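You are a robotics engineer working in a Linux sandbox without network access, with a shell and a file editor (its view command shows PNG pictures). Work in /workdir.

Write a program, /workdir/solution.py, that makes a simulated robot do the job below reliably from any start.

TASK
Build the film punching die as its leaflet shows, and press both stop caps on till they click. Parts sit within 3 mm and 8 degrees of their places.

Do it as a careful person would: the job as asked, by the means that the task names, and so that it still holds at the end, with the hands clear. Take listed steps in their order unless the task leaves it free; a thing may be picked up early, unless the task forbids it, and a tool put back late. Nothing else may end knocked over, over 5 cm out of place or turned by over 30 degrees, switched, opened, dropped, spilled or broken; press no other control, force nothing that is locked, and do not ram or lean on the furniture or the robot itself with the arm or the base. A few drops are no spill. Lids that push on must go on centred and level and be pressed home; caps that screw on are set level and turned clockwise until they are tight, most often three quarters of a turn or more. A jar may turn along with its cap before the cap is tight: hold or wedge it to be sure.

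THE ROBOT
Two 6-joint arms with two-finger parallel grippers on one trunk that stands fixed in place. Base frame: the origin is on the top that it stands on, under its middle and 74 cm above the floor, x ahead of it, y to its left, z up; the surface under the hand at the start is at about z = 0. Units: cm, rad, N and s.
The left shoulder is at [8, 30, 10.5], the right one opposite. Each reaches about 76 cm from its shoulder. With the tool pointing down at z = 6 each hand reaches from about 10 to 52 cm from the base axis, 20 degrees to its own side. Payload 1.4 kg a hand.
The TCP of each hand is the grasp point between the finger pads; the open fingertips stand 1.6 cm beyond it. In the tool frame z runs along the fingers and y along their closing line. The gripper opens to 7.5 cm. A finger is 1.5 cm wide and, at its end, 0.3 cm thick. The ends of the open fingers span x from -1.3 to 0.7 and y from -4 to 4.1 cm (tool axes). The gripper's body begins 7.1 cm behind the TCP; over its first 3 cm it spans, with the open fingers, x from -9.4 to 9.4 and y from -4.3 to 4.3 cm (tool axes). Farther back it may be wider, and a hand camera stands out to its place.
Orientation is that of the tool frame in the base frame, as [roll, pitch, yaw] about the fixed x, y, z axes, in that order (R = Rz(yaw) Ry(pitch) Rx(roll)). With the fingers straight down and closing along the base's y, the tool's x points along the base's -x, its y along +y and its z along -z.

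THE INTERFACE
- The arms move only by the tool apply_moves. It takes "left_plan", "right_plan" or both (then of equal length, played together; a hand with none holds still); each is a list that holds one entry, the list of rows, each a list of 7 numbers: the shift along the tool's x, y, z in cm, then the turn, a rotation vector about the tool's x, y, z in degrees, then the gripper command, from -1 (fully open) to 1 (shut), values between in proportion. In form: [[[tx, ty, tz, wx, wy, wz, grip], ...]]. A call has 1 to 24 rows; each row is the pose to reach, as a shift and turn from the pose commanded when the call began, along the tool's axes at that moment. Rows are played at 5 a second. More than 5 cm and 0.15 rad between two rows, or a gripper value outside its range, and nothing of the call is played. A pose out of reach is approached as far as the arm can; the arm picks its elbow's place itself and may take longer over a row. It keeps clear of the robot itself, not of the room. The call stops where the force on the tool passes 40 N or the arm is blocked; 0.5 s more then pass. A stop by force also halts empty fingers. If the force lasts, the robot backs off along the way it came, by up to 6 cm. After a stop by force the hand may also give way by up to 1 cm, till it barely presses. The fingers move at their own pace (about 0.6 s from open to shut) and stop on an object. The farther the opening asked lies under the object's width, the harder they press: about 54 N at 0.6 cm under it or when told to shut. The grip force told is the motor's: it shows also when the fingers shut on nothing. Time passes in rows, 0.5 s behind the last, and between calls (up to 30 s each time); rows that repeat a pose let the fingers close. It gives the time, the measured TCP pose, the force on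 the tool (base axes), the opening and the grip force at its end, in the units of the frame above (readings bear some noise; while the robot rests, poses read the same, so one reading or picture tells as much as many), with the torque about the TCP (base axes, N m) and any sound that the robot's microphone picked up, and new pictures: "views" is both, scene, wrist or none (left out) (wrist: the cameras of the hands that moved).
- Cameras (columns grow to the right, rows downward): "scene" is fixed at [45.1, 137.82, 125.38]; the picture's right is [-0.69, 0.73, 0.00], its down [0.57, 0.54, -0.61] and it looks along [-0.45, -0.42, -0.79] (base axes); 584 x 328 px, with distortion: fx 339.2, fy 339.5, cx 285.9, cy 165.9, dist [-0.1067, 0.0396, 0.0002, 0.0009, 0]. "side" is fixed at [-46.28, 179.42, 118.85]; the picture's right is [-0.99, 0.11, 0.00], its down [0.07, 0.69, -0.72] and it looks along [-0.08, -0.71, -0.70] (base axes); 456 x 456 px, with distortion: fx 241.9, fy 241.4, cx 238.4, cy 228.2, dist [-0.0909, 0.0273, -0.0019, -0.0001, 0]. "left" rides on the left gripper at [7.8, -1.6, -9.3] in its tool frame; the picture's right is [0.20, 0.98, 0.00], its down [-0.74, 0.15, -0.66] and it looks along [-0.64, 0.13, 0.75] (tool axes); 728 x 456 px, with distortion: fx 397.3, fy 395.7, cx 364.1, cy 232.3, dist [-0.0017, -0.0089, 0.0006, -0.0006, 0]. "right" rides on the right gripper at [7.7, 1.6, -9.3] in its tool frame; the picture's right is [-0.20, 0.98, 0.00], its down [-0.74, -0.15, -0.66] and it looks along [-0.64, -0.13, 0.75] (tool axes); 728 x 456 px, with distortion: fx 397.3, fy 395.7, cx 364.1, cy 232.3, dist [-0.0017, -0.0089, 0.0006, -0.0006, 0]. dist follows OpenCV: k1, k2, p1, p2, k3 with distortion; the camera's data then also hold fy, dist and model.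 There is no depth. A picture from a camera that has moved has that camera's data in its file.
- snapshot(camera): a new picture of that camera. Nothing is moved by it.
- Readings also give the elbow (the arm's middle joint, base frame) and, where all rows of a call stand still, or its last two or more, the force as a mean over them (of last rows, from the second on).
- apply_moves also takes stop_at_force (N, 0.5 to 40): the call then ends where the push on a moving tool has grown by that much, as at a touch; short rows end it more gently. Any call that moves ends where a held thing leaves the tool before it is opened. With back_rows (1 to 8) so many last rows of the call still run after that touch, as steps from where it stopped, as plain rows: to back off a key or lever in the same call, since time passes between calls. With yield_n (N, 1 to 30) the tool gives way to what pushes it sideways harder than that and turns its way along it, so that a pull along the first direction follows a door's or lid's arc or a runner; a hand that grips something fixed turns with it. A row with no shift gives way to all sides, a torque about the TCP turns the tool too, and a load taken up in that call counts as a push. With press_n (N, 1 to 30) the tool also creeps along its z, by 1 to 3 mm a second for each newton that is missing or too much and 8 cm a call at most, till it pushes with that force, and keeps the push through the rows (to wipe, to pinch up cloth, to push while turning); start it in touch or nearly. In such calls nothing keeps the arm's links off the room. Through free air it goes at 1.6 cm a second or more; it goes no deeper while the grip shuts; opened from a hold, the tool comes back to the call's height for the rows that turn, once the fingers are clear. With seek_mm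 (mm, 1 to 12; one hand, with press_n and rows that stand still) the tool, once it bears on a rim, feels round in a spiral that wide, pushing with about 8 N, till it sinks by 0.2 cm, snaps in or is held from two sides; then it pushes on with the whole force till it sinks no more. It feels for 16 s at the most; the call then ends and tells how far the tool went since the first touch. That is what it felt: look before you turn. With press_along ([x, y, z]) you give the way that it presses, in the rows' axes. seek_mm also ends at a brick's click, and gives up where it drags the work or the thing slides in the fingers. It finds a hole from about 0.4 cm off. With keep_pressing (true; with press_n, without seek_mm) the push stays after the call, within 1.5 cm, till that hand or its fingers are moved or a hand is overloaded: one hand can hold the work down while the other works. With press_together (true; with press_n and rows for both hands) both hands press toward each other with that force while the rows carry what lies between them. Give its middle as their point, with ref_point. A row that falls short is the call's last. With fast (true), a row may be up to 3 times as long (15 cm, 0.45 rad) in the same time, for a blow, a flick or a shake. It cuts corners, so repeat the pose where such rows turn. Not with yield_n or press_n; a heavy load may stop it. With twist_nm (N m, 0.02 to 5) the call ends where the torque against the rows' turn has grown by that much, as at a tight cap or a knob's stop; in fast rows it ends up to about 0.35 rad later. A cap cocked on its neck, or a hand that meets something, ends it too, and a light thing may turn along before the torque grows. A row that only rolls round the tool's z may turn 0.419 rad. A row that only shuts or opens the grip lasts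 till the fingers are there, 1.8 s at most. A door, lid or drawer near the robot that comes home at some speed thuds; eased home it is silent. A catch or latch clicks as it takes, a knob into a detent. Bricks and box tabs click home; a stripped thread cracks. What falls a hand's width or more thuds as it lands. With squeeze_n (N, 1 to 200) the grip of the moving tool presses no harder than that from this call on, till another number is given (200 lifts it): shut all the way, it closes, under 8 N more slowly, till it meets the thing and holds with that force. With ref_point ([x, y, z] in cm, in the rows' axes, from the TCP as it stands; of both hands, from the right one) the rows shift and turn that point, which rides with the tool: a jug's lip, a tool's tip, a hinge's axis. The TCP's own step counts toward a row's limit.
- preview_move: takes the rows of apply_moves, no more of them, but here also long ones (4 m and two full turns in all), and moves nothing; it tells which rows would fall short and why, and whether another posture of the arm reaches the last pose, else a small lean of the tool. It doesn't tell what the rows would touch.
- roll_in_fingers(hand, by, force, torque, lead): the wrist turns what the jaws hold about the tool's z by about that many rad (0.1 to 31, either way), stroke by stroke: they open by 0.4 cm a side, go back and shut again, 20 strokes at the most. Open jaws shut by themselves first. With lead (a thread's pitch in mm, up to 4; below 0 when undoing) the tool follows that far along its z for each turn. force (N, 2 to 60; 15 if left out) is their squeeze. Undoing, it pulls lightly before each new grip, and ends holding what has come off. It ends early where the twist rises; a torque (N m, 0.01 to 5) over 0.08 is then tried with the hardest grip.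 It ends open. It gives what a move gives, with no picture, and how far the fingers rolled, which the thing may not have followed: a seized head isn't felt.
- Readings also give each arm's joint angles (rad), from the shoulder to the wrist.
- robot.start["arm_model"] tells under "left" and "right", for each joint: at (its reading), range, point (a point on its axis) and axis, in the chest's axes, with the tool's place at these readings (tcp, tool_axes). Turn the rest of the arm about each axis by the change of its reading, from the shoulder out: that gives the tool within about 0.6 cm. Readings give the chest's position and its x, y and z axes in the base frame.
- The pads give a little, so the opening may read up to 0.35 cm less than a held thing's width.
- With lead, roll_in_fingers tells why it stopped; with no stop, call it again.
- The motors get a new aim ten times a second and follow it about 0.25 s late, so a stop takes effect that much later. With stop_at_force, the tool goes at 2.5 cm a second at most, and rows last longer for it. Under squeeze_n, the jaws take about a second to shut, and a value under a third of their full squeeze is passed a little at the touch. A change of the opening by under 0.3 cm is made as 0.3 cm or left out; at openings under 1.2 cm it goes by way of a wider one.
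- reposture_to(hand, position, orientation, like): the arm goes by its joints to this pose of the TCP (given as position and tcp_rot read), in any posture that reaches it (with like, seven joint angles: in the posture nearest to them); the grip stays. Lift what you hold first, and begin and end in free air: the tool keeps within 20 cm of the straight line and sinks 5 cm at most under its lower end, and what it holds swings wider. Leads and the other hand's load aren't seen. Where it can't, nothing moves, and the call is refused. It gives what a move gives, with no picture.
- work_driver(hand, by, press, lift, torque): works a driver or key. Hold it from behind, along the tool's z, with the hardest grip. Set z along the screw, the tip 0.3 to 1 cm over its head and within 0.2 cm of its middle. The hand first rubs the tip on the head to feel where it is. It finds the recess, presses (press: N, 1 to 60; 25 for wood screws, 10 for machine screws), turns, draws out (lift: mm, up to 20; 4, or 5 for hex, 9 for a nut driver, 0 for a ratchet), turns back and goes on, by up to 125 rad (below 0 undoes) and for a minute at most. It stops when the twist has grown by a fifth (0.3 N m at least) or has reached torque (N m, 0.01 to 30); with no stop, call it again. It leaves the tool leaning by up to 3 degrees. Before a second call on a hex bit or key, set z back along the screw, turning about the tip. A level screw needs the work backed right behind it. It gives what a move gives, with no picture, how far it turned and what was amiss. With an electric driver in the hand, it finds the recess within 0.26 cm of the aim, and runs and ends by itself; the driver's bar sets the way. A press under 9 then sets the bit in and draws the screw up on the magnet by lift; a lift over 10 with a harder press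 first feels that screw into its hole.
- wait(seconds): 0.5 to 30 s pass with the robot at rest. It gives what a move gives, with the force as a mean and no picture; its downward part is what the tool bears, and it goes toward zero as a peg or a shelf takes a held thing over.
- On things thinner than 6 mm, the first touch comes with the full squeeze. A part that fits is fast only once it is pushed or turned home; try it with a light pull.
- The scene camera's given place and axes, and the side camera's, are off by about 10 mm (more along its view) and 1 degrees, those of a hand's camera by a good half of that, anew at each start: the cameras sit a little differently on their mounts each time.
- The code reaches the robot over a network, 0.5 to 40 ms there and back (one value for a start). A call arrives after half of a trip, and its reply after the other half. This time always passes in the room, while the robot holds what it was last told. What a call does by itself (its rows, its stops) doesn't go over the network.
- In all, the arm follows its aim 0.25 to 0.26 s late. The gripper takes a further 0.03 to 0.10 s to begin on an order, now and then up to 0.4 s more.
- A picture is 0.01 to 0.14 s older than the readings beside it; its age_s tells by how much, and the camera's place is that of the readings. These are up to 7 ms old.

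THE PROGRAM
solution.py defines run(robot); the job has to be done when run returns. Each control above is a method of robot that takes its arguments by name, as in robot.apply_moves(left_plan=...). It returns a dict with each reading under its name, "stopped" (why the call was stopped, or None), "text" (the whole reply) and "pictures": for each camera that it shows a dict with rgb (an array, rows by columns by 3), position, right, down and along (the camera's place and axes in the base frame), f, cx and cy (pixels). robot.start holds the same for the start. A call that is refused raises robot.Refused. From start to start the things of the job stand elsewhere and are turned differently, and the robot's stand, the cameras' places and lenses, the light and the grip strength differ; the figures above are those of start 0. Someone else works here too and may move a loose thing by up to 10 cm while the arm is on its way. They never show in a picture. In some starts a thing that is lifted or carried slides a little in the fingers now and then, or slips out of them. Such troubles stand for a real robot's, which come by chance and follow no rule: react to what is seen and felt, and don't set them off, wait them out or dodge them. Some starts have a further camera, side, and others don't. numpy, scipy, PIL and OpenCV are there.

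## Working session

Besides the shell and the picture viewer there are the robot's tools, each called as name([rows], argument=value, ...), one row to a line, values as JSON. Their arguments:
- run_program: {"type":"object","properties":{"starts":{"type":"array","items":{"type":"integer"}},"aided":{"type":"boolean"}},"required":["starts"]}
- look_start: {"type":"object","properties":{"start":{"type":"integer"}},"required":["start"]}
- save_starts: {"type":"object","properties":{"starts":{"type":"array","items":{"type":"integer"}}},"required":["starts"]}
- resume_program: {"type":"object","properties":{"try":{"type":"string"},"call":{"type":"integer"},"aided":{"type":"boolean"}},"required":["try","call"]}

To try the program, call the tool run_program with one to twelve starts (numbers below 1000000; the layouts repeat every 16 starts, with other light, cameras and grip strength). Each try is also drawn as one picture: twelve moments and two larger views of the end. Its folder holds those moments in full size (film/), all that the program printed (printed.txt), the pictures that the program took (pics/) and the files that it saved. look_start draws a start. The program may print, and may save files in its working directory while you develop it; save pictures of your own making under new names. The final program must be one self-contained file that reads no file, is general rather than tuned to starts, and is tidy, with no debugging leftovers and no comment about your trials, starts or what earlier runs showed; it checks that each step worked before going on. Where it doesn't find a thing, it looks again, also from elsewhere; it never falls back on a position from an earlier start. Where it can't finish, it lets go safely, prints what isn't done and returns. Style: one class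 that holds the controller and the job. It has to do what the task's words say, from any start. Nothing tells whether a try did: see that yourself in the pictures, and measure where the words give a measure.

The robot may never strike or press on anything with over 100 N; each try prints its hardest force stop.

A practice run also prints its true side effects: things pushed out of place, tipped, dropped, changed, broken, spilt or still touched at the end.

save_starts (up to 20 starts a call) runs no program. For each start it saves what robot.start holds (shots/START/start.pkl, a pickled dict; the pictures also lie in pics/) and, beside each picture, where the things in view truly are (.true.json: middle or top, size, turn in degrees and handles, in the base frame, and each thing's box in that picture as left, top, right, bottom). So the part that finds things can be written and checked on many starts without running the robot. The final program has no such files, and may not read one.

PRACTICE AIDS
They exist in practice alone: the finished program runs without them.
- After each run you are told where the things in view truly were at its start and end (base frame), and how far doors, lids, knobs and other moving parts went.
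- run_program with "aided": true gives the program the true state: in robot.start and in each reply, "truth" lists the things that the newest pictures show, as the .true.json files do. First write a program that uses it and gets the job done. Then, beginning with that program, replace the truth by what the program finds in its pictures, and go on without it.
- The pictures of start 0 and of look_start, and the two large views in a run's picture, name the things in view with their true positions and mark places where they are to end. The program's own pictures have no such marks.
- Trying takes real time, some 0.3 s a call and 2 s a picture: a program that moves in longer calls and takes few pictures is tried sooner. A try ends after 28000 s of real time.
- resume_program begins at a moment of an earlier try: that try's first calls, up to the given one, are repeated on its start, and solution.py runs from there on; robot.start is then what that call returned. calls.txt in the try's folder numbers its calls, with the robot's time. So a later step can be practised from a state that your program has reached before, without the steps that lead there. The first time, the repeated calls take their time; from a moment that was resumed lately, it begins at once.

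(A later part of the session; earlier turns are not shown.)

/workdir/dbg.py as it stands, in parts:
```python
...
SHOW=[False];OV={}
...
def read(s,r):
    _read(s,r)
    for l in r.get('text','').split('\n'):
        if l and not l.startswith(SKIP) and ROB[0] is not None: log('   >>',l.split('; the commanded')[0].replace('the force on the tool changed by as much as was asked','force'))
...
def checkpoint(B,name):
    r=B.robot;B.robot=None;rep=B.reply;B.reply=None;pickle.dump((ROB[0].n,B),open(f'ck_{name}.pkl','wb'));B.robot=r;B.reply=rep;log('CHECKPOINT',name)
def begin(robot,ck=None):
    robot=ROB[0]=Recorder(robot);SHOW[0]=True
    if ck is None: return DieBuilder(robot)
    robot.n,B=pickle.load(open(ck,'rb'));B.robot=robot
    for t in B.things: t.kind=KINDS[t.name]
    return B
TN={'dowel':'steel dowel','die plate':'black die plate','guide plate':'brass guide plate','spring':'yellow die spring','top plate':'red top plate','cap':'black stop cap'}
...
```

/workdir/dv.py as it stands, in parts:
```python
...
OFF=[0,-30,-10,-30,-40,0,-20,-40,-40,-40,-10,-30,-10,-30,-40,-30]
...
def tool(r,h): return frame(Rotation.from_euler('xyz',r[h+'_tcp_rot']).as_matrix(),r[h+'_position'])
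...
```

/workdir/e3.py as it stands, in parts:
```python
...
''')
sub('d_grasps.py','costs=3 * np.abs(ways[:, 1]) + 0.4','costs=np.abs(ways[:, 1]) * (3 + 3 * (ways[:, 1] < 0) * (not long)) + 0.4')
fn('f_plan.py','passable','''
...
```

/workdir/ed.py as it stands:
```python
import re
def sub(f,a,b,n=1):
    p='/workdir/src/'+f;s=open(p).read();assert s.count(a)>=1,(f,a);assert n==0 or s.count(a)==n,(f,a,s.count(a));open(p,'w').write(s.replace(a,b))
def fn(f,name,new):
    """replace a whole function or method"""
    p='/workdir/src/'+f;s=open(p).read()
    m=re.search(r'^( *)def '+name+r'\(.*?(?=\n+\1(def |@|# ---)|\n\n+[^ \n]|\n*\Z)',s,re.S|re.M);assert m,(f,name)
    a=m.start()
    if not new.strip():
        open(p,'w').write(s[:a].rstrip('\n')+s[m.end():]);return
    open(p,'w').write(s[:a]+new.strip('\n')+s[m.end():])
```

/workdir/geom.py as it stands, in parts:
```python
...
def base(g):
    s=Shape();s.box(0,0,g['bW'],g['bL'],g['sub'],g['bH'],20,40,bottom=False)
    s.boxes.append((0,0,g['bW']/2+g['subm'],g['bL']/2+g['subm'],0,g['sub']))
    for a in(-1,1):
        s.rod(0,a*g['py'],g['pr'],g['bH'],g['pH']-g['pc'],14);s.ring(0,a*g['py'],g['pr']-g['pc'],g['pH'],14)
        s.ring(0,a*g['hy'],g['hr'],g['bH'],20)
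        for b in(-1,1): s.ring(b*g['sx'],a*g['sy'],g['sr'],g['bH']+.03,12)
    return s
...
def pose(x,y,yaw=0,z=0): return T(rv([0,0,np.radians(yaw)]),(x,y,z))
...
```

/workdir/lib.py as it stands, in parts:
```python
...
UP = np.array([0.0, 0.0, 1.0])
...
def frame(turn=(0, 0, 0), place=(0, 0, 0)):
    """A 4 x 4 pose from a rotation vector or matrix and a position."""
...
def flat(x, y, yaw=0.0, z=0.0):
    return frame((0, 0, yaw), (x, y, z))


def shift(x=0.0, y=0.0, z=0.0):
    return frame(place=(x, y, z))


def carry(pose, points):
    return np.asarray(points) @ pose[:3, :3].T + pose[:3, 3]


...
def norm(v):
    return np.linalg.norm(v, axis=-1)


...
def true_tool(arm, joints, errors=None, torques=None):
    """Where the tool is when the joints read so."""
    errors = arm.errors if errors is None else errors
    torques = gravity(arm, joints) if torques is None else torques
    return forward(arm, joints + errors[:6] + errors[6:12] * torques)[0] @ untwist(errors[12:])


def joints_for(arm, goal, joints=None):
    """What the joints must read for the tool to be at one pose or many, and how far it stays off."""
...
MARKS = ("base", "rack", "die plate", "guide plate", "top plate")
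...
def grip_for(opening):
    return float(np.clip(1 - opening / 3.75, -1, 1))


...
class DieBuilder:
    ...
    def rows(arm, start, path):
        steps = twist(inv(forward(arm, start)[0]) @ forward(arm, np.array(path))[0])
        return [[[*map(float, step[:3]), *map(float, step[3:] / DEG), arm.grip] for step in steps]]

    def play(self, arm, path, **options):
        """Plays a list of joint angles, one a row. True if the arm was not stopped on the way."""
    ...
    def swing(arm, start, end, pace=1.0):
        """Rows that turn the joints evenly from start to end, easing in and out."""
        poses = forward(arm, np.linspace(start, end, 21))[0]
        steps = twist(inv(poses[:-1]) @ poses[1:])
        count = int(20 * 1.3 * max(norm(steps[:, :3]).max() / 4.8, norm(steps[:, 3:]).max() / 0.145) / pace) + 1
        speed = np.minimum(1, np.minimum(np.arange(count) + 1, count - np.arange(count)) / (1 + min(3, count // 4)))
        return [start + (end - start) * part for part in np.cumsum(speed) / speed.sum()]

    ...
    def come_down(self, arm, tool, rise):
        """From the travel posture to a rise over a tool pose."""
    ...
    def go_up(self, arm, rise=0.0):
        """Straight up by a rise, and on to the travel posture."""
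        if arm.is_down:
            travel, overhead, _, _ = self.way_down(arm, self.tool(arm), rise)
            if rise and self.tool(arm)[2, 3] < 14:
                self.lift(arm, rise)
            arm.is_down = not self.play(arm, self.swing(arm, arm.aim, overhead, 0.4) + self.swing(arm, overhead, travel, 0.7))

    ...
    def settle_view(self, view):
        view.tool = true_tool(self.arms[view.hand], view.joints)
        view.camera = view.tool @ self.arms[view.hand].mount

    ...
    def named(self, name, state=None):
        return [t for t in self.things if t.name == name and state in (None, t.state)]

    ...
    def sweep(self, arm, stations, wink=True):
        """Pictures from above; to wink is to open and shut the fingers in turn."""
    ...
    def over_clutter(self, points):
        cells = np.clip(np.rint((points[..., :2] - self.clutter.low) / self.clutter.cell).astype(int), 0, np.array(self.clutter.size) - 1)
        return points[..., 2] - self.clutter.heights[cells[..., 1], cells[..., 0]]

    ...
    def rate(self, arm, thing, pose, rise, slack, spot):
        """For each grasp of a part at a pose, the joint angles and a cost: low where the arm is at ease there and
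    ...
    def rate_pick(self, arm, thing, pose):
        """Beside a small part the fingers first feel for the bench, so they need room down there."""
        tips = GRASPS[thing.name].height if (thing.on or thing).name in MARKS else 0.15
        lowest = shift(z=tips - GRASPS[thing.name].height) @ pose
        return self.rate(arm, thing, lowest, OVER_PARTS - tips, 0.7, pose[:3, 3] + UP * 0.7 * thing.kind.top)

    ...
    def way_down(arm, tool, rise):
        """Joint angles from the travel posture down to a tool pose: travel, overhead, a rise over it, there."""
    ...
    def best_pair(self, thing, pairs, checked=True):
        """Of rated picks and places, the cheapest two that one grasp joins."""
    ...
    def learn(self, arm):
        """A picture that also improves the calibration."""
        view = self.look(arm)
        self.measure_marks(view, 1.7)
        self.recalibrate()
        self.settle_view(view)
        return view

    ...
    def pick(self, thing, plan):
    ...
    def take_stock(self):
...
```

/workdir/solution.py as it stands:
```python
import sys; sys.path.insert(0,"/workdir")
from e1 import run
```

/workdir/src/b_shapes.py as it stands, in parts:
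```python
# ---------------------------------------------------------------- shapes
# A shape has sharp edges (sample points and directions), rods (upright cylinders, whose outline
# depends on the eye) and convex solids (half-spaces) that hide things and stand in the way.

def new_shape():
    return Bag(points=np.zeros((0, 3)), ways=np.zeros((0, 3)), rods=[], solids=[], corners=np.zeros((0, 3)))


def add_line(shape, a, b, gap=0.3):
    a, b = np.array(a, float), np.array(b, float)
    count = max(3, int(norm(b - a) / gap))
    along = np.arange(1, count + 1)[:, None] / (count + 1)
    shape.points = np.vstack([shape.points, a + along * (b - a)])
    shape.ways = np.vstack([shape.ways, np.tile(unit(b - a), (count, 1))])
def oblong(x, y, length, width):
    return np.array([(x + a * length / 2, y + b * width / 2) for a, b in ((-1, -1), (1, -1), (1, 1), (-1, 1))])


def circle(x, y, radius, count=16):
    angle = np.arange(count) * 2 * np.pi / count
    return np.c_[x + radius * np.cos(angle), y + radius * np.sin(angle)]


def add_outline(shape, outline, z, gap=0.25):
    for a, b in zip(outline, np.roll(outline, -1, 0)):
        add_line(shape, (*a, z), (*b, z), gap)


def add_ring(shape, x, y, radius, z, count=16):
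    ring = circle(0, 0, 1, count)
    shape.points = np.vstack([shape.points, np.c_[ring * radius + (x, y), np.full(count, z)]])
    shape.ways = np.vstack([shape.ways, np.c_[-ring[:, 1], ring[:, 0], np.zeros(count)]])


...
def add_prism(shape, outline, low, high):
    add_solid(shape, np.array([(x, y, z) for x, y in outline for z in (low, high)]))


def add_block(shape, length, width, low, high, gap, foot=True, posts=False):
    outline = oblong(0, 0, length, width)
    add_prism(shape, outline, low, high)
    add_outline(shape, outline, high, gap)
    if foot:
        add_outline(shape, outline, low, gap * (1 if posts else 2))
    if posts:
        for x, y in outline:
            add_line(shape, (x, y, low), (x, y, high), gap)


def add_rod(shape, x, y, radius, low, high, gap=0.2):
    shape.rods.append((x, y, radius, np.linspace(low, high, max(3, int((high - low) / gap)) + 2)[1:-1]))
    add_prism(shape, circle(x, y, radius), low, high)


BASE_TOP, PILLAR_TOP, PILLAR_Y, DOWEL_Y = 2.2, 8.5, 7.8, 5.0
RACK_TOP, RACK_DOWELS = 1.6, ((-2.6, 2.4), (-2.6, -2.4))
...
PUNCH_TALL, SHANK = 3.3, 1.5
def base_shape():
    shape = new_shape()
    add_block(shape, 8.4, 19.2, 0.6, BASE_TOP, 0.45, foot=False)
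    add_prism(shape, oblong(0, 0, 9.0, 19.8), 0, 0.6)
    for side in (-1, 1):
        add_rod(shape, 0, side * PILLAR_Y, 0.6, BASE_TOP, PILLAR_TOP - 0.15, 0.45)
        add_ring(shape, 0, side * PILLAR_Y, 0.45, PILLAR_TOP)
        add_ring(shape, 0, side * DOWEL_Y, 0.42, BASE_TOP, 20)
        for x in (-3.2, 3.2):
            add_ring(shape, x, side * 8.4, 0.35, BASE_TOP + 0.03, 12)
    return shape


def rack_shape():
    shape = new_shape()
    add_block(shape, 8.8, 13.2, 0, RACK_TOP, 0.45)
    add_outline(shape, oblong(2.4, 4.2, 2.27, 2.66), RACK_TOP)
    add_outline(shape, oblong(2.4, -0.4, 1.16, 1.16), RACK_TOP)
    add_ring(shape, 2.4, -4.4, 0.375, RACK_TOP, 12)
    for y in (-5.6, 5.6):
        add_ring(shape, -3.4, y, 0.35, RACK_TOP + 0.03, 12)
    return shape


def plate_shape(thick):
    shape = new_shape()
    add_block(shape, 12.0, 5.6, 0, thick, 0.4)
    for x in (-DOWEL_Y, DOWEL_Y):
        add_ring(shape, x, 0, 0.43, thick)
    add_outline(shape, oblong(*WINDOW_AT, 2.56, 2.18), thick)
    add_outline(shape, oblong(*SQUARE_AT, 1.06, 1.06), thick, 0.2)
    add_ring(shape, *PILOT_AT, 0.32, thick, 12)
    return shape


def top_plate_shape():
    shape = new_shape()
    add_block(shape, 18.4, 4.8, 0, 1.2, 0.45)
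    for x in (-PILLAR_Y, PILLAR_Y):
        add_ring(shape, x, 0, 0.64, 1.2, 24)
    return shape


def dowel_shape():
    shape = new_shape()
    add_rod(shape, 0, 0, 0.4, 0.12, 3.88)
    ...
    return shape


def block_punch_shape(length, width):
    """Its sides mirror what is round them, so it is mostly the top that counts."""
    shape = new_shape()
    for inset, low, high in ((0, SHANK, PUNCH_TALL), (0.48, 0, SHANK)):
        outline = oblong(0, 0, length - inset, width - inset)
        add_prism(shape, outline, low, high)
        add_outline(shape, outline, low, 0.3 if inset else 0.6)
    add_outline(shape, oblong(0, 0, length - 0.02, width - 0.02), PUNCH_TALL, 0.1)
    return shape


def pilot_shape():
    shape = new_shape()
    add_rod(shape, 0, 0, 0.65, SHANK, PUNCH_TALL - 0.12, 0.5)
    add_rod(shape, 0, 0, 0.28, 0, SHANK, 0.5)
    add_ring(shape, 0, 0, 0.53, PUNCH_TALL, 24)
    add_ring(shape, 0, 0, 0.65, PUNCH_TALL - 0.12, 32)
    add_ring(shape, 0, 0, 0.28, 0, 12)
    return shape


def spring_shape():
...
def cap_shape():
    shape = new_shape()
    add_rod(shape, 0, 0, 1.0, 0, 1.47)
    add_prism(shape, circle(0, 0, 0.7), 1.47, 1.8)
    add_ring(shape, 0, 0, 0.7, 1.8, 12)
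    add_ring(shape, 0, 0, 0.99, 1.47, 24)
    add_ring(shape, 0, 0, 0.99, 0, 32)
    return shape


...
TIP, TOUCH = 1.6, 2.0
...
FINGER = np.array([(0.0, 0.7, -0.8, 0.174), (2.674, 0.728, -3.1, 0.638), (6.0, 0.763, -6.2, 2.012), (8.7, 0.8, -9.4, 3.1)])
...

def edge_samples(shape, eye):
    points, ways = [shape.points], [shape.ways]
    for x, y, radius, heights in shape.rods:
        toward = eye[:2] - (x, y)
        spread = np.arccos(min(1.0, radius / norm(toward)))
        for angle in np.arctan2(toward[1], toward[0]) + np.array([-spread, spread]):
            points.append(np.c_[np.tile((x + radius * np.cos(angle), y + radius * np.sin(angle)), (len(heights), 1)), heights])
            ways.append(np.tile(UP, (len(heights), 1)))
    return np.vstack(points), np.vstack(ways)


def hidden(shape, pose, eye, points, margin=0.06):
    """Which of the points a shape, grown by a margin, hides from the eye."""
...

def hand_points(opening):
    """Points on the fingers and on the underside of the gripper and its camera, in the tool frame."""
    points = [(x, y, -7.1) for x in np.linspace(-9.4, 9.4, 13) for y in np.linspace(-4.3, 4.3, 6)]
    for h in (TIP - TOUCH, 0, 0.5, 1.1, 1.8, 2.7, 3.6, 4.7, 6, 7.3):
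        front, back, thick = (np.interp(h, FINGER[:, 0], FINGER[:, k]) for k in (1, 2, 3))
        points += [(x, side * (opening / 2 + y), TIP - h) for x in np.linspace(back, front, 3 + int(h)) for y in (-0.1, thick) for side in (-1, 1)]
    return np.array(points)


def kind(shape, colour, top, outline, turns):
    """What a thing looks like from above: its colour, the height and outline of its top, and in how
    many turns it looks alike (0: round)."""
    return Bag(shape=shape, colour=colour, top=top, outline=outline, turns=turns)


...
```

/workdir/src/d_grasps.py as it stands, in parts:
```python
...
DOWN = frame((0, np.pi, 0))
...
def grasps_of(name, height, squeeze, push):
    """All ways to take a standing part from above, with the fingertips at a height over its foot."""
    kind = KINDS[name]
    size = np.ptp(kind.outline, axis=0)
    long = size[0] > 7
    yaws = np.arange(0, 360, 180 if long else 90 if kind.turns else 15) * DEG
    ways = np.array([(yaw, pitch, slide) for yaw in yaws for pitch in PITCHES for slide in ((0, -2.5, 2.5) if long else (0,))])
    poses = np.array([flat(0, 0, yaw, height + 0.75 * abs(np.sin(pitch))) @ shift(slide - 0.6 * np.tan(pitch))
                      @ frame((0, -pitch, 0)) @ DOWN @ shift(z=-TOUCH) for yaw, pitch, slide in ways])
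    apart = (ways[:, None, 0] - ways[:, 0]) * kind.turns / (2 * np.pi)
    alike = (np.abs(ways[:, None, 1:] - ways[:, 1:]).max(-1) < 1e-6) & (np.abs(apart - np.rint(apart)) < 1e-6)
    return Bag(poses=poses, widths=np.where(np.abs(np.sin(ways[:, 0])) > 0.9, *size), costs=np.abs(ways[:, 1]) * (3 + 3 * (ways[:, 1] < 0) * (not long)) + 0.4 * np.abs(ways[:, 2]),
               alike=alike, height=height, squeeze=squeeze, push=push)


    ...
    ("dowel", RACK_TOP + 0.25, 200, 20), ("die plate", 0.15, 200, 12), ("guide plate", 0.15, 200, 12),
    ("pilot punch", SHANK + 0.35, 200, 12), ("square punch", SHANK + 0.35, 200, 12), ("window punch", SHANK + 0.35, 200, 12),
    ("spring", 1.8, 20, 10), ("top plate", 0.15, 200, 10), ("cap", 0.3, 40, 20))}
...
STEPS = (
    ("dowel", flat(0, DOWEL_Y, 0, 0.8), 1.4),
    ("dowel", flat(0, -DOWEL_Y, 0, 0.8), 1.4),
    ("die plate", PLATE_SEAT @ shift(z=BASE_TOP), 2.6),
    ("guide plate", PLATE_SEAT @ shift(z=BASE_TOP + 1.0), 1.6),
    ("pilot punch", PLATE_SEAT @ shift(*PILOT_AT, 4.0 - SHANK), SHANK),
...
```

```bash
cd /workdir; python3 - <<'E'
from ed import *
f='b_shapes.py'
sub(f,'''# A shape has sharp edges (sample points and directions), rods (upright cylinders, whose outline
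# depends on the eye) and convex solids (half-spaces) that hide things and stand in the way.
''','''# A shape has sharp edges (sample points and directions), rods (cylinders along z of the rods' frame, whose
# outline depends on the eye) and convex solids (half-spaces) that hide things and stand in the way.
''')
fn(f,'new_shape','''
def new_shape():
    return Bag(points=np.zeros((0, 3)), ways=np.zeros((0, 3)), rods=[], rod_frame=np.eye(4), solids=[], corners=np.zeros((0, 3)))


def moved(shape, pose):
    return Bag(points=carry(pose, shape.points), ways=shape.ways @ pose[:3, :3].T, rods=shape.rods, rod_frame=pose @ shape.rod_frame,
               solids=[planes @ inv(pose) for planes in shape.solids], corners=carry(pose, shape.corners))
''')
fn(f,'add_block','''
def add_block(shape, outline, low, high, gap, foot_gap=None):
    add_prism(shape, outline, low, high)
    add_outline(shape, outline, high, gap)
    if foot_gap:
        add_outline(shape, outline, low, foot_gap)
''')
sub(f,'add_block(shape, 8.4, 19.2, 0.6, BASE_TOP, 0.45, foot=False)','add_block(shape, oblong(0, 0, 8.4, 19.2), 0.6, BASE_TOP, 0.45)')
sub(f,'add_block(shape, 8.8, 13.2, 0, RACK_TOP, 0.45)','add_block(shape, oblong(0, 0, 8.8, 13.2), 0, RACK_TOP, 0.45, 0.9)')
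sub(f,'add_block(shape, 12.0, 5.6, 0, thick, 0.4)','add_block(shape, oblong(0, 0, 12.0, 5.6), 0, thick, 0.4, 0.8)')
sub(f,'add_block(shape, 18.4, 4.8, 0, 1.2, 0.45)','add_block(shape, oblong(0, 0, 18.4, 4.8), 0, 1.2, 0.45, 0.9)')
fn(f,'block_punch_shape','''
def block_punch_shape(length, width, pose=np.eye(4)):
    """Its sides mirror what is round them, so it is mostly the upper faces that count."""
    shape = new_shape()
    for inset, low, high in ((0.02, SHANK, PUNCH_TALL), (0.48, 0, SHANK)):
        corners = carry(pose, [(x, y, z) for x, y in oblong(0, 0, length - inset, width - inset) for z in (low, high)])
        low, high = corners.min(0), corners.max(0)
        add_block(shape, oblong(*(low + high)[:2] / 2, *(high - low)[:2]), low[2], high[2], 0.1, 0.3 if inset > 0.1 else 0.6)
    return shape
''')
fn(f,'pilot_shape','''
def pilot_shape(gap=0.5):
    shape = new_shape()
    add_rod(shape, 0, 0, 0.65, SHANK, PUNCH_TALL - 0.12, gap)
    add_rod(shape, 0, 0, 0.28, 0, SHANK, gap)
    add_ring(shape, 0, 0, 0.53, PUNCH_TALL, 24)
    add_ring(shape, 0, 0, 0.65, PUNCH_TALL - 0.12, 32)
    add_ring(shape, 0, 0, 0.28, 0, 12)
    if gap < 0.5:
        add_ring(shape, 0, 0, 0.65, SHANK, 32)
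    return shape
''')
sub(f,'''    add_ring(shape, 0, 0, 0.99, 0, 32)
''','''    add_ring(shape, 0, 0, 0.99, 0, 32)
    add_ring(shape, 0, 0, 0.61, 0, 24)
''')
fn(f,'edge_samples','''
def edge_samples(shape, eye):
    points, ways, eye = [shape.points], [shape.ways], carry(inv(shape.rod_frame), eye)
    for x, y, radius, heights in shape.rods:
        toward = eye[:2] - (x, y)
        spread = np.arccos(min(1.0, radius / norm(toward)))
        for angle in np.arctan2(toward[1], toward[0]) + np.array([-spread, spread]):
            foot = np.array([x + radius * np.cos(angle), y + radius * np.sin(angle), 0])
            points.append(carry(shape.rod_frame, foot + heights[:, None] * UP))
            ways.append(np.tile(shape.rod_frame[:3, 2], (len(heights), 1)))
    return np.vstack(points), np.vstack(ways)
''')
fn(f,'hand_points','''
def hand_points(opening):
    """Points on the fingers and on the underside of the gripper and its camera, in the tool frame."""
    points = [(x, y, -7.1) for x in np.linspace(-9.4, 1.5, 8) for y in np.linspace(-4.3, 4.3, 6)]
    points += [(x, y, z) for x, z in ((3, -8), (4.6, -8), (6.2, -8), (7.8, -7.8), (9.6, -9.0)) for y in np.linspace(-3, 3, 5)]
    for h in (TIP - TOUCH, 0, 0.5, 1.1, 1.8, 2.7, 3.6, 4.5, 5.5, 6.5):
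        back, thick = -0.8 - 1.32 * max(h, 0), np.interp(h, FINGER[:, 0], FINGER[:, 3])
        points += [(x, side * (opening / 2 + y), TIP - h) for x in np.linspace(back, 0.7, 3 + int(1.3 * h)) for y in (-0.1, thick) for side in (-1, 1)]
    return np.array(points)
''')
s=open('src/'+f).read()
i=s.index('def kind(')
s=s[:i]+'''def kind(part, shape, colour, top, outline, turns):
    """What a thing looks like from above: its colour, the height and outline of its top, and in how
    many turns it looks alike (0: round)."""
    return Bag(part=part, shape=shape, colour=colour, top=top, outline=outline, turns=turns, tall=shape.corners[:, 2].max(), own=np.eye(4), then=None)


BLOCKS = {"square punch": (1.5, 1.5), "window punch": (3.0, 2.6)}
KINDS = {name: kind(name, *looks) for name, *looks in (
    ("base", base_shape(), "pale", BASE_TOP, oblong(0, 0, 8.4, 19.2), 2),
    ("rack", rack_shape(), "pale", RACK_TOP, oblong(0, 0, 8.8, 13.2), 1),
    ("dowel", dowel_shape(), "pale", 4.0, circle(0, 0, 0.4), 0),
    ("die plate", plate_shape(1.0), "dark", 1.0, oblong(0, 0, 12, 5.6), 1),
    ("guide plate", plate_shape(0.8), "yellow", 0.8, oblong(0, 0, 12, 5.6), 1),
    ("pilot punch", pilot_shape(), "pale", PUNCH_TALL, circle(0, 0, 0.65), 0),
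    ("square punch", block_punch_shape(1.5, 1.5), "pale", PUNCH_TALL, oblong(0, 0, 1.5, 1.5), 4),
    ("window punch", block_punch_shape(3.0, 2.6), "pale", PUNCH_TALL, oblong(0, 0, 3.0, 2.6), 2),
    ("spring", spring_shape(), "yellow", 3.7, circle(0, 0, 1.05), 0),
    ("top plate", top_plate_shape(), "red", 1.2, oblong(0, 0, 18.4, 4.8), 2),
    ("cap", cap_shape(), "dark", 1.6, circle(0, 0, 1.0), 0))}


def fallen(part, quarters, yaw, turns, then):
    """A small part that has been tipped over about y by quarter turns (after a yaw); a quarter turn
    back makes it the kind named by then. Its own frame lies at the pose own."""
    upright = KINDS[part]
    turn = frame((0, quarters * np.pi / 2, 0)) @ flat(0, 0, yaw)
    corners = carry(turn, upright.shape.corners)
    own = shift(*-(corners.min(0) + corners.max(0) * (1, 1, -0.0))[:3] / (2, 2, 1)) @ turn
    size = np.ptp(corners, axis=0)
    if part in BLOCKS:
        shape, top = block_punch_shape(*BLOCKS[part], own), size[2]
    else:
        shape, top = moved(pilot_shape(0.15) if part == "pilot punch" else upright.shape, own), size[2] * 0.7
    out = kind(part, shape, upright.colour, top, oblong(0, 0, *size[:2]) if turns else upright.outline, turns)
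    out.own, out.then = own, then
    return out


KINDS.update({f"{how} {part}": fallen(part, *rest) for how, part, *rest in (
    ("lying", "dowel", 1, 0, 2, "dowel"),
    ("lying", "spring", 1, 0, 2, "spring"),
    ("lying", "cap", 1, 0, 1, "cap"),
    ("lying", "pilot punch", 1, 0, 1, "pilot punch"),
    ("lying", "square punch", 1, 0, 1, "square punch"),
    ("lying", "window punch", 1, np.pi / 2, 1, "window punch"),
    ("edgewise", "window punch", 1, 0, 1, "window punch"),
    ("upturned", "cap", 2, 0, 0, "lying cap"),
    ("upturned", "pilot punch", 2, 0, 0, "lying pilot punch"),
    ("upturned", "square punch", 2, 0, 4, "lying square punch"),
    ("upturned", "window punch", 2, np.pi / 2, 2, "lying window punch"))})
'''
open('src/'+f,'w').write(s)
sub('d_grasps.py','(ways[:, 1] < 0)','(ways[:, 1] > 0)')
E
python3 - <<'E'
from dv import *
for n,k in KINDS.items(): print(n,k.shape.corners.min(0),k.shape.corners.max(0),round(k.top,2),len(k.shape.points))
E
cat > e2.py <<'E'
"""drop small parts in mid swing, then picture them"""
from dbg import *
def run(robot):
    B=begin(robot);SHOW[0]=False;B.take_stock();rnd=np.random.default_rng(int(os.getcwd().split('start')[-1]))
    OFFS=OFF[int(os.getcwd().split('start')[-1])%16];real=flat(27.5,40.5+OFFS)
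    for name,seat,rise in STEPS:
        if name in MARKS: continue
        c=[t for t in B.named(name,'loose')]
        if not c: continue
        th=c[0];up=B.go_up
        try:
            p=B.best_pair(th,[(r,r) for r in (B.rate_pick(a,th,th.pose) for a in B.arms.values())])
            if not p: continue
            B.go_up=lambda *a:None;B.pick(th,p);B.go_up=up;A=p.arm
            travel,over,_,_=B.way_down(A,B.tool(A),0)
            to=joints_for(A,flat(27,B.base.pose[1,3],0,17)@DOWN)[0];to=np.r_[np.clip(to[0],-1.2,1.05),travel[1:]]
            a=B.swing(A,A.aim,over,.4);b=B.swing(A,over,travel,.7)+B.swing(A,travel,to)
            B.play(A,a);b=b[:24];rows=B.rows(A,A.aim,b);k=rnd.integers(1,max(2,int(len(b)*.7)))
            for r in rows[0][k:]: r[6]=grip_for(A.width+1.5)
            A.held=None;th.state='lost';B.read(B.robot.apply_moves(**{A.hand+'_plan':rows},views='none'));A.aim=A.joints;A.is_down=False;A.grip=1.
            print('dropped',name,'at',true_tool(A,b[min(k+1,len(b)-1)])[:3,3],B.reply['stopped'])
        except Setback as e:
            print(e);B.go_up=up
            for A in B.arms.values(): B.go_up(A,3)
    views=[]
    for A in B.arms.values(): views+=B.sweep(A,list(A.stations),False)
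    seen=[]
    small={TN.get(n,n):n for n in('dowel','cap','spring','pilot punch','square punch','window punch')}
    for v in views:
        for t in v.truth:
            if t['name'] in small and not any(s['name']==t['name'] and norm(np.subtract(s['centre'],t['centre']))<.5 for s in seen): seen.append(t)
    close=[]
    for t in seen:
        p=carry(B.base.pose@inv(real),t['centre']);print(t['name'],t['centre'],t['yaw'],t['tilt'],t['foot_top_z'])
        if p[2]>2.3 or B.over_clutter(p*(1,1,0))<0: continue
        th=Bag(name='pilot punch',kind=KINDS['pilot punch'],pose=flat(*p[:2]),on=None)
        rs=[B.rate(a,th,flat(*p[:2],0,2.85),1.,.7,p) for a in B.arms.values()]
        for r in rs: r.costs+=2*rnd.random(len(r.costs))
        pl=B.best_pair(th,[(r,r) for r in rs])
        if not pl: continue
        try:
            A=pl.arm;A.grip=grip_for(3.5);B.come_down(A,pl.pick.tools[pl.grasp],0);v=B.learn(A);close.append((t,v));B.go_up(A)
        except Setback as e: print(e);B.go_up(A,3)
    for v in views+[c[1] for c in close]: B.settle_view(v);v.rgb=v.rgb.astype('f2')
    B.views,B.close,B.seen=views,close,seen;checkpoint(B,'drop')
E
echo 'import sys; sys.path.insert(0,"/workdir")
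from e2 import run' > solution.py
```

```text
base [-4.5 -9.9  0. ] [4.5  9.9  8.35] 2.2 240
rack [-4.4 -6.6  0. ] [4.4 6.6 1.6] 1.6 232
dowel [-0.4  -0.4   0.12] [0.4  0.4  3.88] 4.0 48
die plate [-6.  -2.8  0. ] [6.  2.8 1. ] 1.0 228
guide plate [-6.  -2.8  0. ] [6.  2.8 0.8] 0.8 228
pilot punch [-0.65 -0.65  0.  ] [0.65 0.65 3.18] 3.3 68
square punch [-0.74 -0.74  0.  ] [0.74 0.74 3.3 ] 3.3 120
window punch [-1.49 -1.29  0.  ] [1.49 1.29 3.3 ] 3.3 246
spring [-1.05 -1.05  0.2 ] [1.05 1.05 3.5 ] 3.7 64
top plate [-9.2 -2.4  0. ] [9.2 2.4 1.2] 1.2 198
cap [-1. -1.  0.] [1.  1.  1.8] 1.6 92
lying dowel [-1.88 -0.4   0.  ] [1.88 0.4  0.8 ] 0.56 48
lying spring [-1.65 -1.05  0.  ] [1.65 1.05 2.1 ] 1.47 64
lying cap [-0.9 -1.   0. ] [0.9 1.  2. ] 1.4 92
lying pilot punch [-1.59 -0.65  0.  ] [1.59 0.65 1.3 ] 0.91 100
lying square punch [-1.65 -0.74  0.  ] [1.65 0.74 1.48] 1.48 140
lying window punch [-1.65 -1.49  0.  ] [1.65 1.49 2.58] 2.58 212
edgewise window punch [-1.65 -1.29  0.  ] [1.65 1.29 2.98] 2.98 194
upturned cap [-1. -1.  0.] [1.  1.  1.8] 1.26 92
upturned pilot punch [-0.65 -0.65  0.  ] [0.65 0.65 3.18] 2.23 100
upturned square punch [-0.74 -0.74  0.  ] [0.74 0.74 3.3 ] 3.3 120
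upturned window punch [-1.29 -1.49  0.  ] [1.29 1.49 3.3 ] 3.3 246
```

run_program(starts=[1,3,5,6,9,14], aided=true)

```text
start 1: the program ran to its end; ended at 433 s after 279 calls; force stops 0; side effects: none; picture: runs/026_start1/film.png
truly, at the start (base frame, cm): black die plate middle [35.2, 36.0, 0.5], turned 3.0 degrees; brass guide plate middle [12.7, 6.4, 0.4], turned -174.0 degrees; red top plate middle [41.1, 12.6, 0.6], turned 70.0 degrees; window punch middle [25.7, 27.8, 1.7], turned 27.0 degrees; square punch middle [16.4, -5.9, 1.7], turned 11.0 degrees; yellow die spring middle [36.4, -3.6, 1.9], turned 118.0 degrees; yellow die spring middle [36.2, -14.5, 1.9], turned 96.0 degrees; black stop cap middle [41.9, -2.4, 0.9], turned -146.0 degrees; black stop cap middle [14.8, -13.5, 0.9], turned -162.0 degrees; cracked screen middle [25.5, -29.5, 1.6], turned -87.0 degrees; silver thumb nut middle [28.0, -43.4, 4.9], turned -90.0 degrees; black front bezel middle [28.0, -49.0, 3.8], turned -90.0 degrees; clear cover window middle [28.0, -49.0, 3.2], turned -90.0 degrees; new screen middle [28.0, -49.0, 2.6], turned -90.0 degrees; panel back case middle [28.0, -49.0, 2.9], turned -90.0 degrees; display leaflet middle [58.9, -49.0, 13.3], turned -90.0 degrees
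truly, at the end (base frame, cm): black die plate middle [35.2, 36.0, 0.5], turned 3.0 degrees; brass guide plate middle [12.7, 6.4, 0.4], turned -174.0 degrees; red top plate middle [41.1, 12.6, 0.6], turned 70.0 degrees; window punch middle [37.8, 25.7, 1.5], turned 58.0 degrees; square punch middle [15.5, -1.2, 1.7], turned 10.0 degrees; pilot punch middle [11.9, -10.4, 1.7], turned -145.0 degrees; steel dowel middle [30.0, -13.0, 2.0], turned 60.0 degrees; yellow die spring middle [37.6, -1.6, 1.0], turned 140.0 degrees; steel dowel middle [26.2, -18.5, 0.4], turned -122.0 degrees; yellow die spring middle [38.6, -13.5, 1.0], turned 105.0 degrees; black stop cap middle [44.3, -9.0, 1.0], turned 100.0 degrees; black stop cap middle [18.9, -5.5, 0.9], turned -162.0 degrees; cracked screen middle [25.5, -29.5, 1.6], turned -87.0 degrees; yellow plug middle [21.7, 53.5, 0.6], turned 180.0 degrees; blue plug middle [29.9, 54.3, 0.6], turned -180.0 degrees; black plug middle [25.8, 55.5, 0.6], turned 180.0 degrees
dropped dowel at [20.91 -6.4  18.94] None
dropped dowel at [24.86 -8.63 19.05] None
dropped pilot punch at [15.69 -8.54 18.23] None
dropped square punch at [15.67 -6.89 18.46] None
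dropped window punch at [26.02 19.96 18.08] None
dropped spring at [ 31.72 -14.9   18.59] None
dropped spring at [32.11 -6.   18.1 ] None
dropped cap at [17.25 -9.55 18.18] None
dropped cap at [ 28.   -10.25  19.22] None
window punch [37.8, 25.7, 1.5] 58.0 90 [0.0, 3.0]
square punch [15.5, -1.2, 1.7] 10.0 180 [0.0, 3.3]
steel dowel [30.0, -13.0, 2.0] 60.0 90 [1.4, 2.6]
yellow die spring [37.6, -1.6, 1.0] 140.0 90 [-0.4, 2.4]
steel dowel [26.2, -18.5, 0.4] -122.0 90 [0.0, 0.8]
yellow die spring [38.6, -13.5, 1.0] 105.0 90 [-0.4, 2.4]
black stop cap [44.3, -9.0, 1.0] 100.0 89 [-0.2, 2.2]
black stop cap [18.9, -5.5, 0.9] -162.0 0 [0.0, 1.8]
pilot punch [11.9, -10.4, 1.7] -145.0 0 [0.0, 3.3]

start 3: the program ran to its end; ended at 458 s after 288 calls; force stops 0; side effects: none; picture: runs/026_start3/film.png
truly, at the start (base frame, cm): black die plate middle [13.2, 2.3, 0.5], turned 140.0 degrees; brass guide plate middle [34.0, 29.7, 0.4], turned 168.0 degrees; red top plate middle [38.5, 11.0, 0.6], turned -90.0 degrees; window punch middle [15.1, 24.4, 1.7], turned -78.0 degrees; yellow die spring middle [46.5, -1.5, 1.9], turned 104.0 degrees; yellow die spring middle [19.6, -16.4, 1.9], turned -93.0 degrees; black stop cap middle [47.7, 15.7, 0.9], turned -6.0 degrees; cracked screen middle [25.5, -29.5, 1.6], turned -87.0 degrees; silver thumb nut middle [28.0, -43.4, 4.9], turned -90.0 degrees; black front bezel middle [28.0, -49.0, 3.8], turned -90.0 degrees; new screen middle [28.0, -49.0, 2.6], turned -90.0 degrees; panel back case middle [28.0, -49.0, 2.9], turned -90.0 degrees; punching die leaflet middle [62.3, 17.1, 13.3], turned -90.0 degrees; display leaflet middle [58.9, -49.0, 13.3], turned -90.0 degrees; silver thumb nut middle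 [28.0, -54.6, 4.9], turned -90.0 degrees; scrap tray middle [31.5, -69.0, 1.1], turned -90.0 degrees
truly, at the end (base frame, cm): black die plate middle [13.2, 2.3, 0.5], turned 140.0 degrees; brass guide plate middle [34.1, 29.7, 0.4], turned 168.0 degrees; red top plate middle [38.5, 11.0, 0.6], turned -90.0 degrees; window punch middle [30.1, 24.2, 1.5], turned 64.0 degrees; square punch middle [42.8, -5.6, 0.8], turned 147.0 degrees; pilot punch middle [32.6, 6.7, 0.7], turned -2.0 degrees; yellow die spring middle [35.9, -2.3, 1.0], turned 126.0 degrees; yellow die spring middle [6.6, -12.4, 1.0], turned -79.0 degrees; black stop cap middle [45.7, 3.7, 1.0], turned 172.0 degrees; cracked screen middle [25.5, -29.5, 1.6], turned -87.0 degrees; silver thumb nut middle [28.0, -43.4, 4.9], turned -90.0 degrees; black front bezel middle [28.0, -49.0, 3.8], turned -90.0 degrees; clear cover window middle [28.0, -49.0, 3.2], turned -90.0 degrees; new screen middle [28.0, -49.0, 2.6], turned -90.0 degrees; panel back case middle [28.0, -49.0, 2.9], turned -90.0 degrees; silver thumb nut middle [28.0, -54.6, 4.9], turned -90.0 degrees
dropped dowel at [18.09 -5.61 18.78] None
dropped dowel at [23.3  -9.72 18.7 ] None
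dropped pilot punch at [27.5  -6.33 17.54] None
dropped square punch at [35.94 -9.83 18.1 ] None
dropped window punch at [26.14 24.27 17.99] None
dropped spring at [ 29.57 -12.28  18.73] None
dropped spring at [23.88 -9.07 18.38] None
dropped cap at [ 18.51 -10.58  17.94] None
dropped cap at [33.2  19.37 18.98] None
window punch [30.1, 24.2, 1.5] 64.0 90 [0.0, 3.0]
pilot punch [32.6, 6.7, 0.7] -2.0 90 [-0.3, 1.6]
steel dowel [12.1, -12.7, 0.4] -69.0 90 [0.0, 0.9]
yellow die spring [35.9, -2.3, 1.0] 126.0 90 [-0.4, 2.4]
steel dowel [23.0, -10.0, 2.0] -139.0 90 [1.4, 2.6]
yellow die spring [6.6, -12.4, 1.0] -79.0 90 [-0.4, 2.4]
black stop cap [22.2, -0.6, 0.9] -77.0 180 [0.0, 1.8]
square punch [42.8, -5.6, 0.8] 147.0 90 [0.0, 1.5]
black stop cap [45.7, 3.7, 1.0] 172.0 88 [-0.4, 2.3]

start 5: the program ran to its end; ended at 467 s after 333 calls; force stops 0; side effects: none; picture: runs/026_start5/film.png
truly, at the start (base frame, cm): black die plate middle [26.0, 60.5, 0.5], turned 130.0 degrees; brass guide plate middle [13.0, 45.6, 0.4], turned -73.0 degrees; red top plate middle [38.7, 54.0, 0.6], turned -91.0 degrees; window punch middle [39.0, 26.0, 1.7], turned 60.0 degrees; yellow die spring middle [49.0, 12.4, 1.9], turned 126.0 degrees; black stop cap middle [39.5, 40.1, 0.9], turned 122.0 degrees; scrap tray middle [31.5, -39.0, 1.1], turned -90.0 degrees; black front bezel middle [28.0, -19.0, 3.8], turned -90.0 degrees; display leaflet middle [58.9, -19.0, 13.3], turned -90.0 degrees; punching die leaflet middle [59.2, 42.2, 13.3], turned -82.0 degrees; cracked screen middle [25.5, 0.5, 1.6], turned -87.0 degrees
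truly, at the end (base frame, cm): black die plate middle [26.0, 60.5, 0.5], turned 130.0 degrees; brass guide plate middle [13.0, 45.6, 0.4], turned -73.0 degrees; red top plate middle [38.7, 54.0, 0.6], turned -91.0 degrees; window punch middle [40.8, 29.0, 1.7], turned -166.0 degrees; square punch middle [36.2, 41.7, 0.8], turned 112.0 degrees; pilot punch middle [21.7, 43.5, 1.7], turned 78.0 degrees; scrap tray middle [31.5, -39.0, 1.1], turned -90.0 degrees; silver thumb nut middle [28.0, -24.6, 4.9], turned -90.0 degrees; black front bezel middle [28.0, -19.0, 3.8], turned -90.0 degrees; clear cover window middle [28.0, -19.0, 3.2], turned -90.0 degrees; new screen middle [28.0, -19.0, 2.6], turned -90.0 degrees; panel back case middle [28.0, -19.0, 2.9], turned -90.0 degrees; punching die leaflet middle [59.2, 42.2, 13.3], turned -82.0 degrees; display leaflet middle [58.9, -19.0, 13.3], turned -90.0 degrees; yellow plug middle [21.7, 83.5, 0.6], turned 180.0 degrees; green plug middle [17.6, 84.8, 0.6], turned 180.0 degrees
dropped dowel at [28.24 31.2  18.16] None
dropped dowel at [28.41 28.62 18.17] None
dropped pilot punch at [19.61 47.07 16.02] None
dropped square punch at [30.13 41.02 18.68] None
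dropped window punch at [30.5  25.93 18.46] None
dropped spring at [24.93 18.1  18.19] None
dropped spring at [31.55 17.78 18.86] None
dropped cap at [21.12 31.81 17.57] None
dropped cap at [30.35 40.47 18.6 ] None
window punch [40.8, 29.0, 1.7] -166.0 180 [0.0, 3.3]
square punch [36.2, 41.7, 0.8] 112.0 90 [0.0, 1.5]
steel dowel [33.2, 29.3, 0.4] 136.0 90 [-0.1, 1.0]
yellow die spring [37.0, 15.1, 1.0] 60.0 90 [-0.4, 2.4]
steel dowel [30.6, 28.3, 0.4] 134.0 90 [-0.2, 1.0]
yellow die spring [27.6, 9.1, 1.0] 76.0 90 [-0.4, 2.4]
black stop cap [49.3, 34.0, 1.0] -80.0 87 [-0.3, 2.3]
black stop cap [23.5, 28.8, 0.9] -97.0 0 [0.0, 1.8]
pilot punch [21.7, 43.5, 1.7] 78.0 0 [0.0, 3.3]

start 6: the program ran to its end; ended at 480 s after 325 calls; force stops 0; side effects: none; picture: runs/026_start6/film.png
truly, at the start (base frame, cm): black die plate middle [38.8, 36.4, 0.5], turned 89.0 degrees; brass guide plate middle [21.8, 41.4, 0.4], turned 65.0 degrees; red top plate middle [41.8, 12.4, 0.6], turned -75.0 degrees; window punch middle [10.3, 1.1, 1.7], turned 43.0 degrees; square punch middle [52.6, -1.3, 1.7], turned -123.0 degrees; yellow die spring middle [33.7, 9.8, 1.9], turned 46.0 degrees; yellow die spring middle [5.9, 13.2, 1.9], turned 15.0 degrees; black stop cap middle [38.0, 25.1, 0.9], turned 64.0 degrees; black stop cap middle [47.1, -7.3, 0.9], turned -12.0 degrees; silver thumb nut middle [28.0, -33.4, 4.9], turned -90.0 degrees; black front bezel middle [28.0, -39.0, 3.8], turned -90.0 degrees; cracked screen middle [25.5, -19.5, 1.6], turned -87.0 degrees; punching die leaflet middle [60.1, 24.2, 13.3], turned -96.0 degrees; display leaflet middle [58.9, -39.0, 13.3], turned -90.0 degrees; scrap tray middle [31.5, -59.0, 1.1], turned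 -90.0 degrees; yellow plug middle [21.7, 63.5, 0.6], turned 180.0 degrees
truly, at the end (base frame, cm): black die plate middle [38.8, 36.4, 0.5], turned 89.0 degrees; brass guide plate middle [21.8, 41.4, 0.4], turned 65.0 degrees; red top plate middle [41.8, 12.4, 0.6], turned -75.0 degrees; window punch middle [15.2, 5.4, 1.5], turned 112.0 degrees; square punch middle [42.9, -9.6, 0.8], turned -127.0 degrees; pilot punch middle [20.5, 15.4, 0.7], turned -27.0 degrees; yellow die spring middle [34.9, 13.5, 1.0], turned -141.0 degrees; yellow die spring middle [20.5, 12.4, 1.0], turned -103.0 degrees; black stop cap middle [49.4, 24.4, 0.9], turned 68.0 degrees; black stop cap middle [55.0, -7.9, 0.9], turned -64.0 degrees; cracked screen middle [25.5, -19.5, 1.6], turned -87.0 degrees; silver thumb nut middle [28.0, -33.4, 4.9], turned -90.0 degrees; black front bezel middle [28.0, -39.0, 3.8], turned -90.0 degrees; clear cover window middle [28.0, -39.0, 3.2], turned -90.0 degrees; new screen middle [28.0, -39.0, 2.6], turned -90.0 degrees; panel back case middle [28.0, -39.0, 2.9], turned -90.0 degrees
dropped dowel at [22.58  7.49 18.8 ] None
dropped dowel at [20.01 -7.61 18.41] None
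dropped pilot punch at [23.44 13.29 18.27] None
dropped square punch at [ 41.   -10.95  18.68] None
dropped window punch at [15.52 -8.58 18.05] None
dropped spring at [25.91 15.54 18.17] None
dropped spring at [20.08 11.7  18.15] None
dropped cap at [33.09 23.6  18.77] None
dropped cap at [ 34.31 -16.22  18.9 ] None
window punch [15.2, 5.4, 1.5] 112.0 90 [0.0, 3.0]
square punch [42.9, -9.6, 0.8] -127.0 90 [0.0, 1.5]
pilot punch [20.5, 15.4, 0.7] -27.0 90 [-0.2, 1.5]
steel dowel [14.2, 26.1, 0.4] 86.0 90 [-0.1, 0.9]
yellow die spring [34.9, 13.5, 1.0] -141.0 90 [-0.4, 2.4]
steel dowel [18.4, -5.1, 0.4] -91.0 90 [-0.1, 0.9]
yellow die spring [20.5, 12.4, 1.0] -103.0 90 [-0.4, 2.4]
black stop cap [49.4, 24.4, 0.9] 68.0 0 [0.0, 1.8]
black stop cap [55.0, -7.9, 0.9] -64.0 180 [0.0, 1.8]

start 9: the program ran to its end; ended at 445 s after 281 calls; force stops 0; side effects: none; picture: runs/026_start9/film.png
truly, at the start (base frame, cm): black die plate middle [34.0, 23.4, 0.5], turned -74.0 degrees; brass guide plate middle [18.0, 19.4, 0.4], turned 128.0 degrees; red top plate middle [41.8, 2.8, 0.6], turned -72.0 degrees; window punch middle [38.5, -12.8, 1.7], turned -53.0 degrees; yellow die spring middle [15.6, 5.8, 1.9], turned -165.0 degrees; yellow die spring middle [17.5, -18.1, 1.9], turned 105.0 degrees; black stop cap middle [33.2, 2.6, 0.9], turned -24.0 degrees; black stop cap middle [37.1, -20.7, 0.9], turned -35.0 degrees; cracked screen middle [25.5, -39.5, 1.6], turned -87.0 degrees; red plug middle [34.0, 46.3, 0.6], turned 180.0 degrees; blue plug middle [29.9, 44.3, 0.6], turned -180.0 degrees; black plug middle [25.8, 45.5, 0.6], turned 180.0 degrees; yellow plug middle [21.7, 43.5, 0.6], turned 180.0 degrees; green plug middle [17.6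, 44.8, 0.6], turned 180.0 degrees; punching die leaflet middle [59.2, -3.8, 13.3], turned -91.0 degrees; black front bezel middle [28.0, -59.0, 3.8], turned -90.0 degrees
truly, at the end (base frame, cm): black die plate middle [34.0, 23.4, 0.5], turned -74.0 degrees; brass guide plate middle [18.0, 19.4, 0.4], turned 128.0 degrees; red top plate middle [41.8, 2.8, 0.6], turned -72.0 degrees; window punch middle [47.2, -19.7, 1.5], turned -3.0 degrees; square punch middle [13.4, -11.0, 0.8], turned -68.0 degrees; pilot punch middle [22.3, -8.5, 0.7], turned -169.0 degrees; yellow die spring middle [16.4, 6.1, 1.9], turned -163.0 degrees; yellow die spring middle [20.1, -8.3, 1.0], turned 25.0 degrees; black stop cap middle [36.5, -19.2, 0.9], turned -96.0 degrees; black stop cap middle [46.0, -13.5, 1.0], turned -64.0 degrees; yellow plug middle [21.7, 43.5, 0.6], turned 180.0 degrees; blue plug middle [29.9, 44.3, 0.6], turned -180.0 degrees; black plug middle [25.8, 45.5, 0.6], turned 180.0 degrees; green plug middle [17.6, 44.8, 0.6], turned 180.0 degrees; red plug middle [34.0, 46.3, 0.6], turned 180.0 degrees; cracked screen middle [25.5, -39.5, 1.6], turned -87.0 degrees
dropped dowel at [ 21.45 -15.45  17.91] None
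dropped dowel at [ 22.69 -16.91  17.93] None
dropped pilot punch at [ 23.81 -12.1   18.09] None
dropped square punch at [ 22.58 -10.64  18.08] None
dropped window punch at [ 30.3  -16.78  17.82] None
dropped spring at [20.55  9.49 17.88] None
dropped spring at [ 22.65 -10.58  18.1 ] None
dropped cap at [23.36 11.74 18.28] None
dropped cap at [ 27.67 -17.07  18.09] None
window punch [47.2, -19.7, 1.5] -3.0 90 [0.0, 3.0]
yellow die spring [16.4, 6.1, 1.9] -163.0 0 [0.0, 3.8]
steel dowel [28.5, -18.5, 2.0] -54.0 90 [1.4, 2.6]
yellow die spring [20.1, -8.3, 1.0] 25.0 90 [-0.4, 2.4]
black stop cap [36.5, -19.2, 0.9] -96.0 0 [0.0, 1.8]
black stop cap [46.0, -13.5, 1.0] -64.0 89 [-0.4, 2.4]
square punch [13.4, -11.0, 0.8] -68.0 90 [0.0, 1.5]
pilot punch [22.3, -8.5, 0.7] -169.0 90 [-0.3, 1.6]
steel dowel [18.9, -21.6, 0.4] 38.0 90 [0.0, 0.8]

start 14: the program ran to its end; ended at 360 s after 235 calls; force stops 0; side effects: none; picture: runs/026_start14/film.png
truly, at the start (base frame, cm): black die plate middle [40.1, 15.8, 0.5], turned 85.0 degrees; brass guide plate middle [12.3, 11.3, 0.4], turned 82.0 degrees; red top plate middle [23.7, 23.4, 0.6], turned 83.0 degrees; window punch middle [43.3, -8.5, 1.7], turned -115.0 degrees; yellow die spring middle [13.1, 0.9, 1.9], turned -25.0 degrees; yellow die spring middle [19.5, -11.2, 1.9], turned 160.0 degrees; black stop cap middle [44.0, -17.2, 0.9], turned 133.0 degrees; cracked screen middle [25.5, -39.5, 1.6], turned -87.0 degrees; red plug middle [34.0, 46.3, 0.6], turned 180.0 degrees; silver thumb nut middle [28.0, -53.4, 4.9], turned -90.0 degrees; black front bezel middle [28.0, -59.0, 3.8], turned -90.0 degrees; new screen middle [28.0, -59.0, 2.6], turned -90.0 degrees; panel back case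 middle [28.0, -59.0, 2.9], turned -90.0 degrees; punching die leaflet middle [61.1, -1.9, 13.3], turned -95.0 degrees; display leaflet middle [58.9, -59.0, 13.3], turned -90.0 degrees; silver thumb nut middle [28.0, -64.6, 4.9], turned -90.0 degrees
truly, at the end (base frame, cm): 
dropped dowel at [ 23.3  -16.59  18.01] None
dropped dowel at [ 22.91 -16.2   17.99] None
dropped pilot punch at [23.59 12.02 18.4 ] None
dropped square punch at [ 24.37 -16.32  17.84] None
dropped window punch at [ 39.15 -11.66  17.34] None
dropped spring at [ 24.84 -11.7   18.51] None
dropped spring at [18.51  7.6  17.59] None
dropped cap at [ 27.25 -12.6   18.43] None
dropped cap at [ 18.57 -12.85  17.78] None
```

```bash
cd /workdir; python3 -c "
import cv2
im=cv2.imread('runs/026_start14/film.png');cv2.imwrite('v/a.png',im[400:])"; tail -5 runs/026_start14/log.txt | cut -c1-200
```

```text
[199]    >> stopped in row 4 (right hand): force
[199]   press 9 dz 0.04 F [-1.  -1.1  0.9]
[206] PICKED width 1.89 hold (-0.09 0.00 -0.08|-0.0 -0.0 -0.0)
[208]    >> heard: thud
[235] CHECKPOINT drop
```

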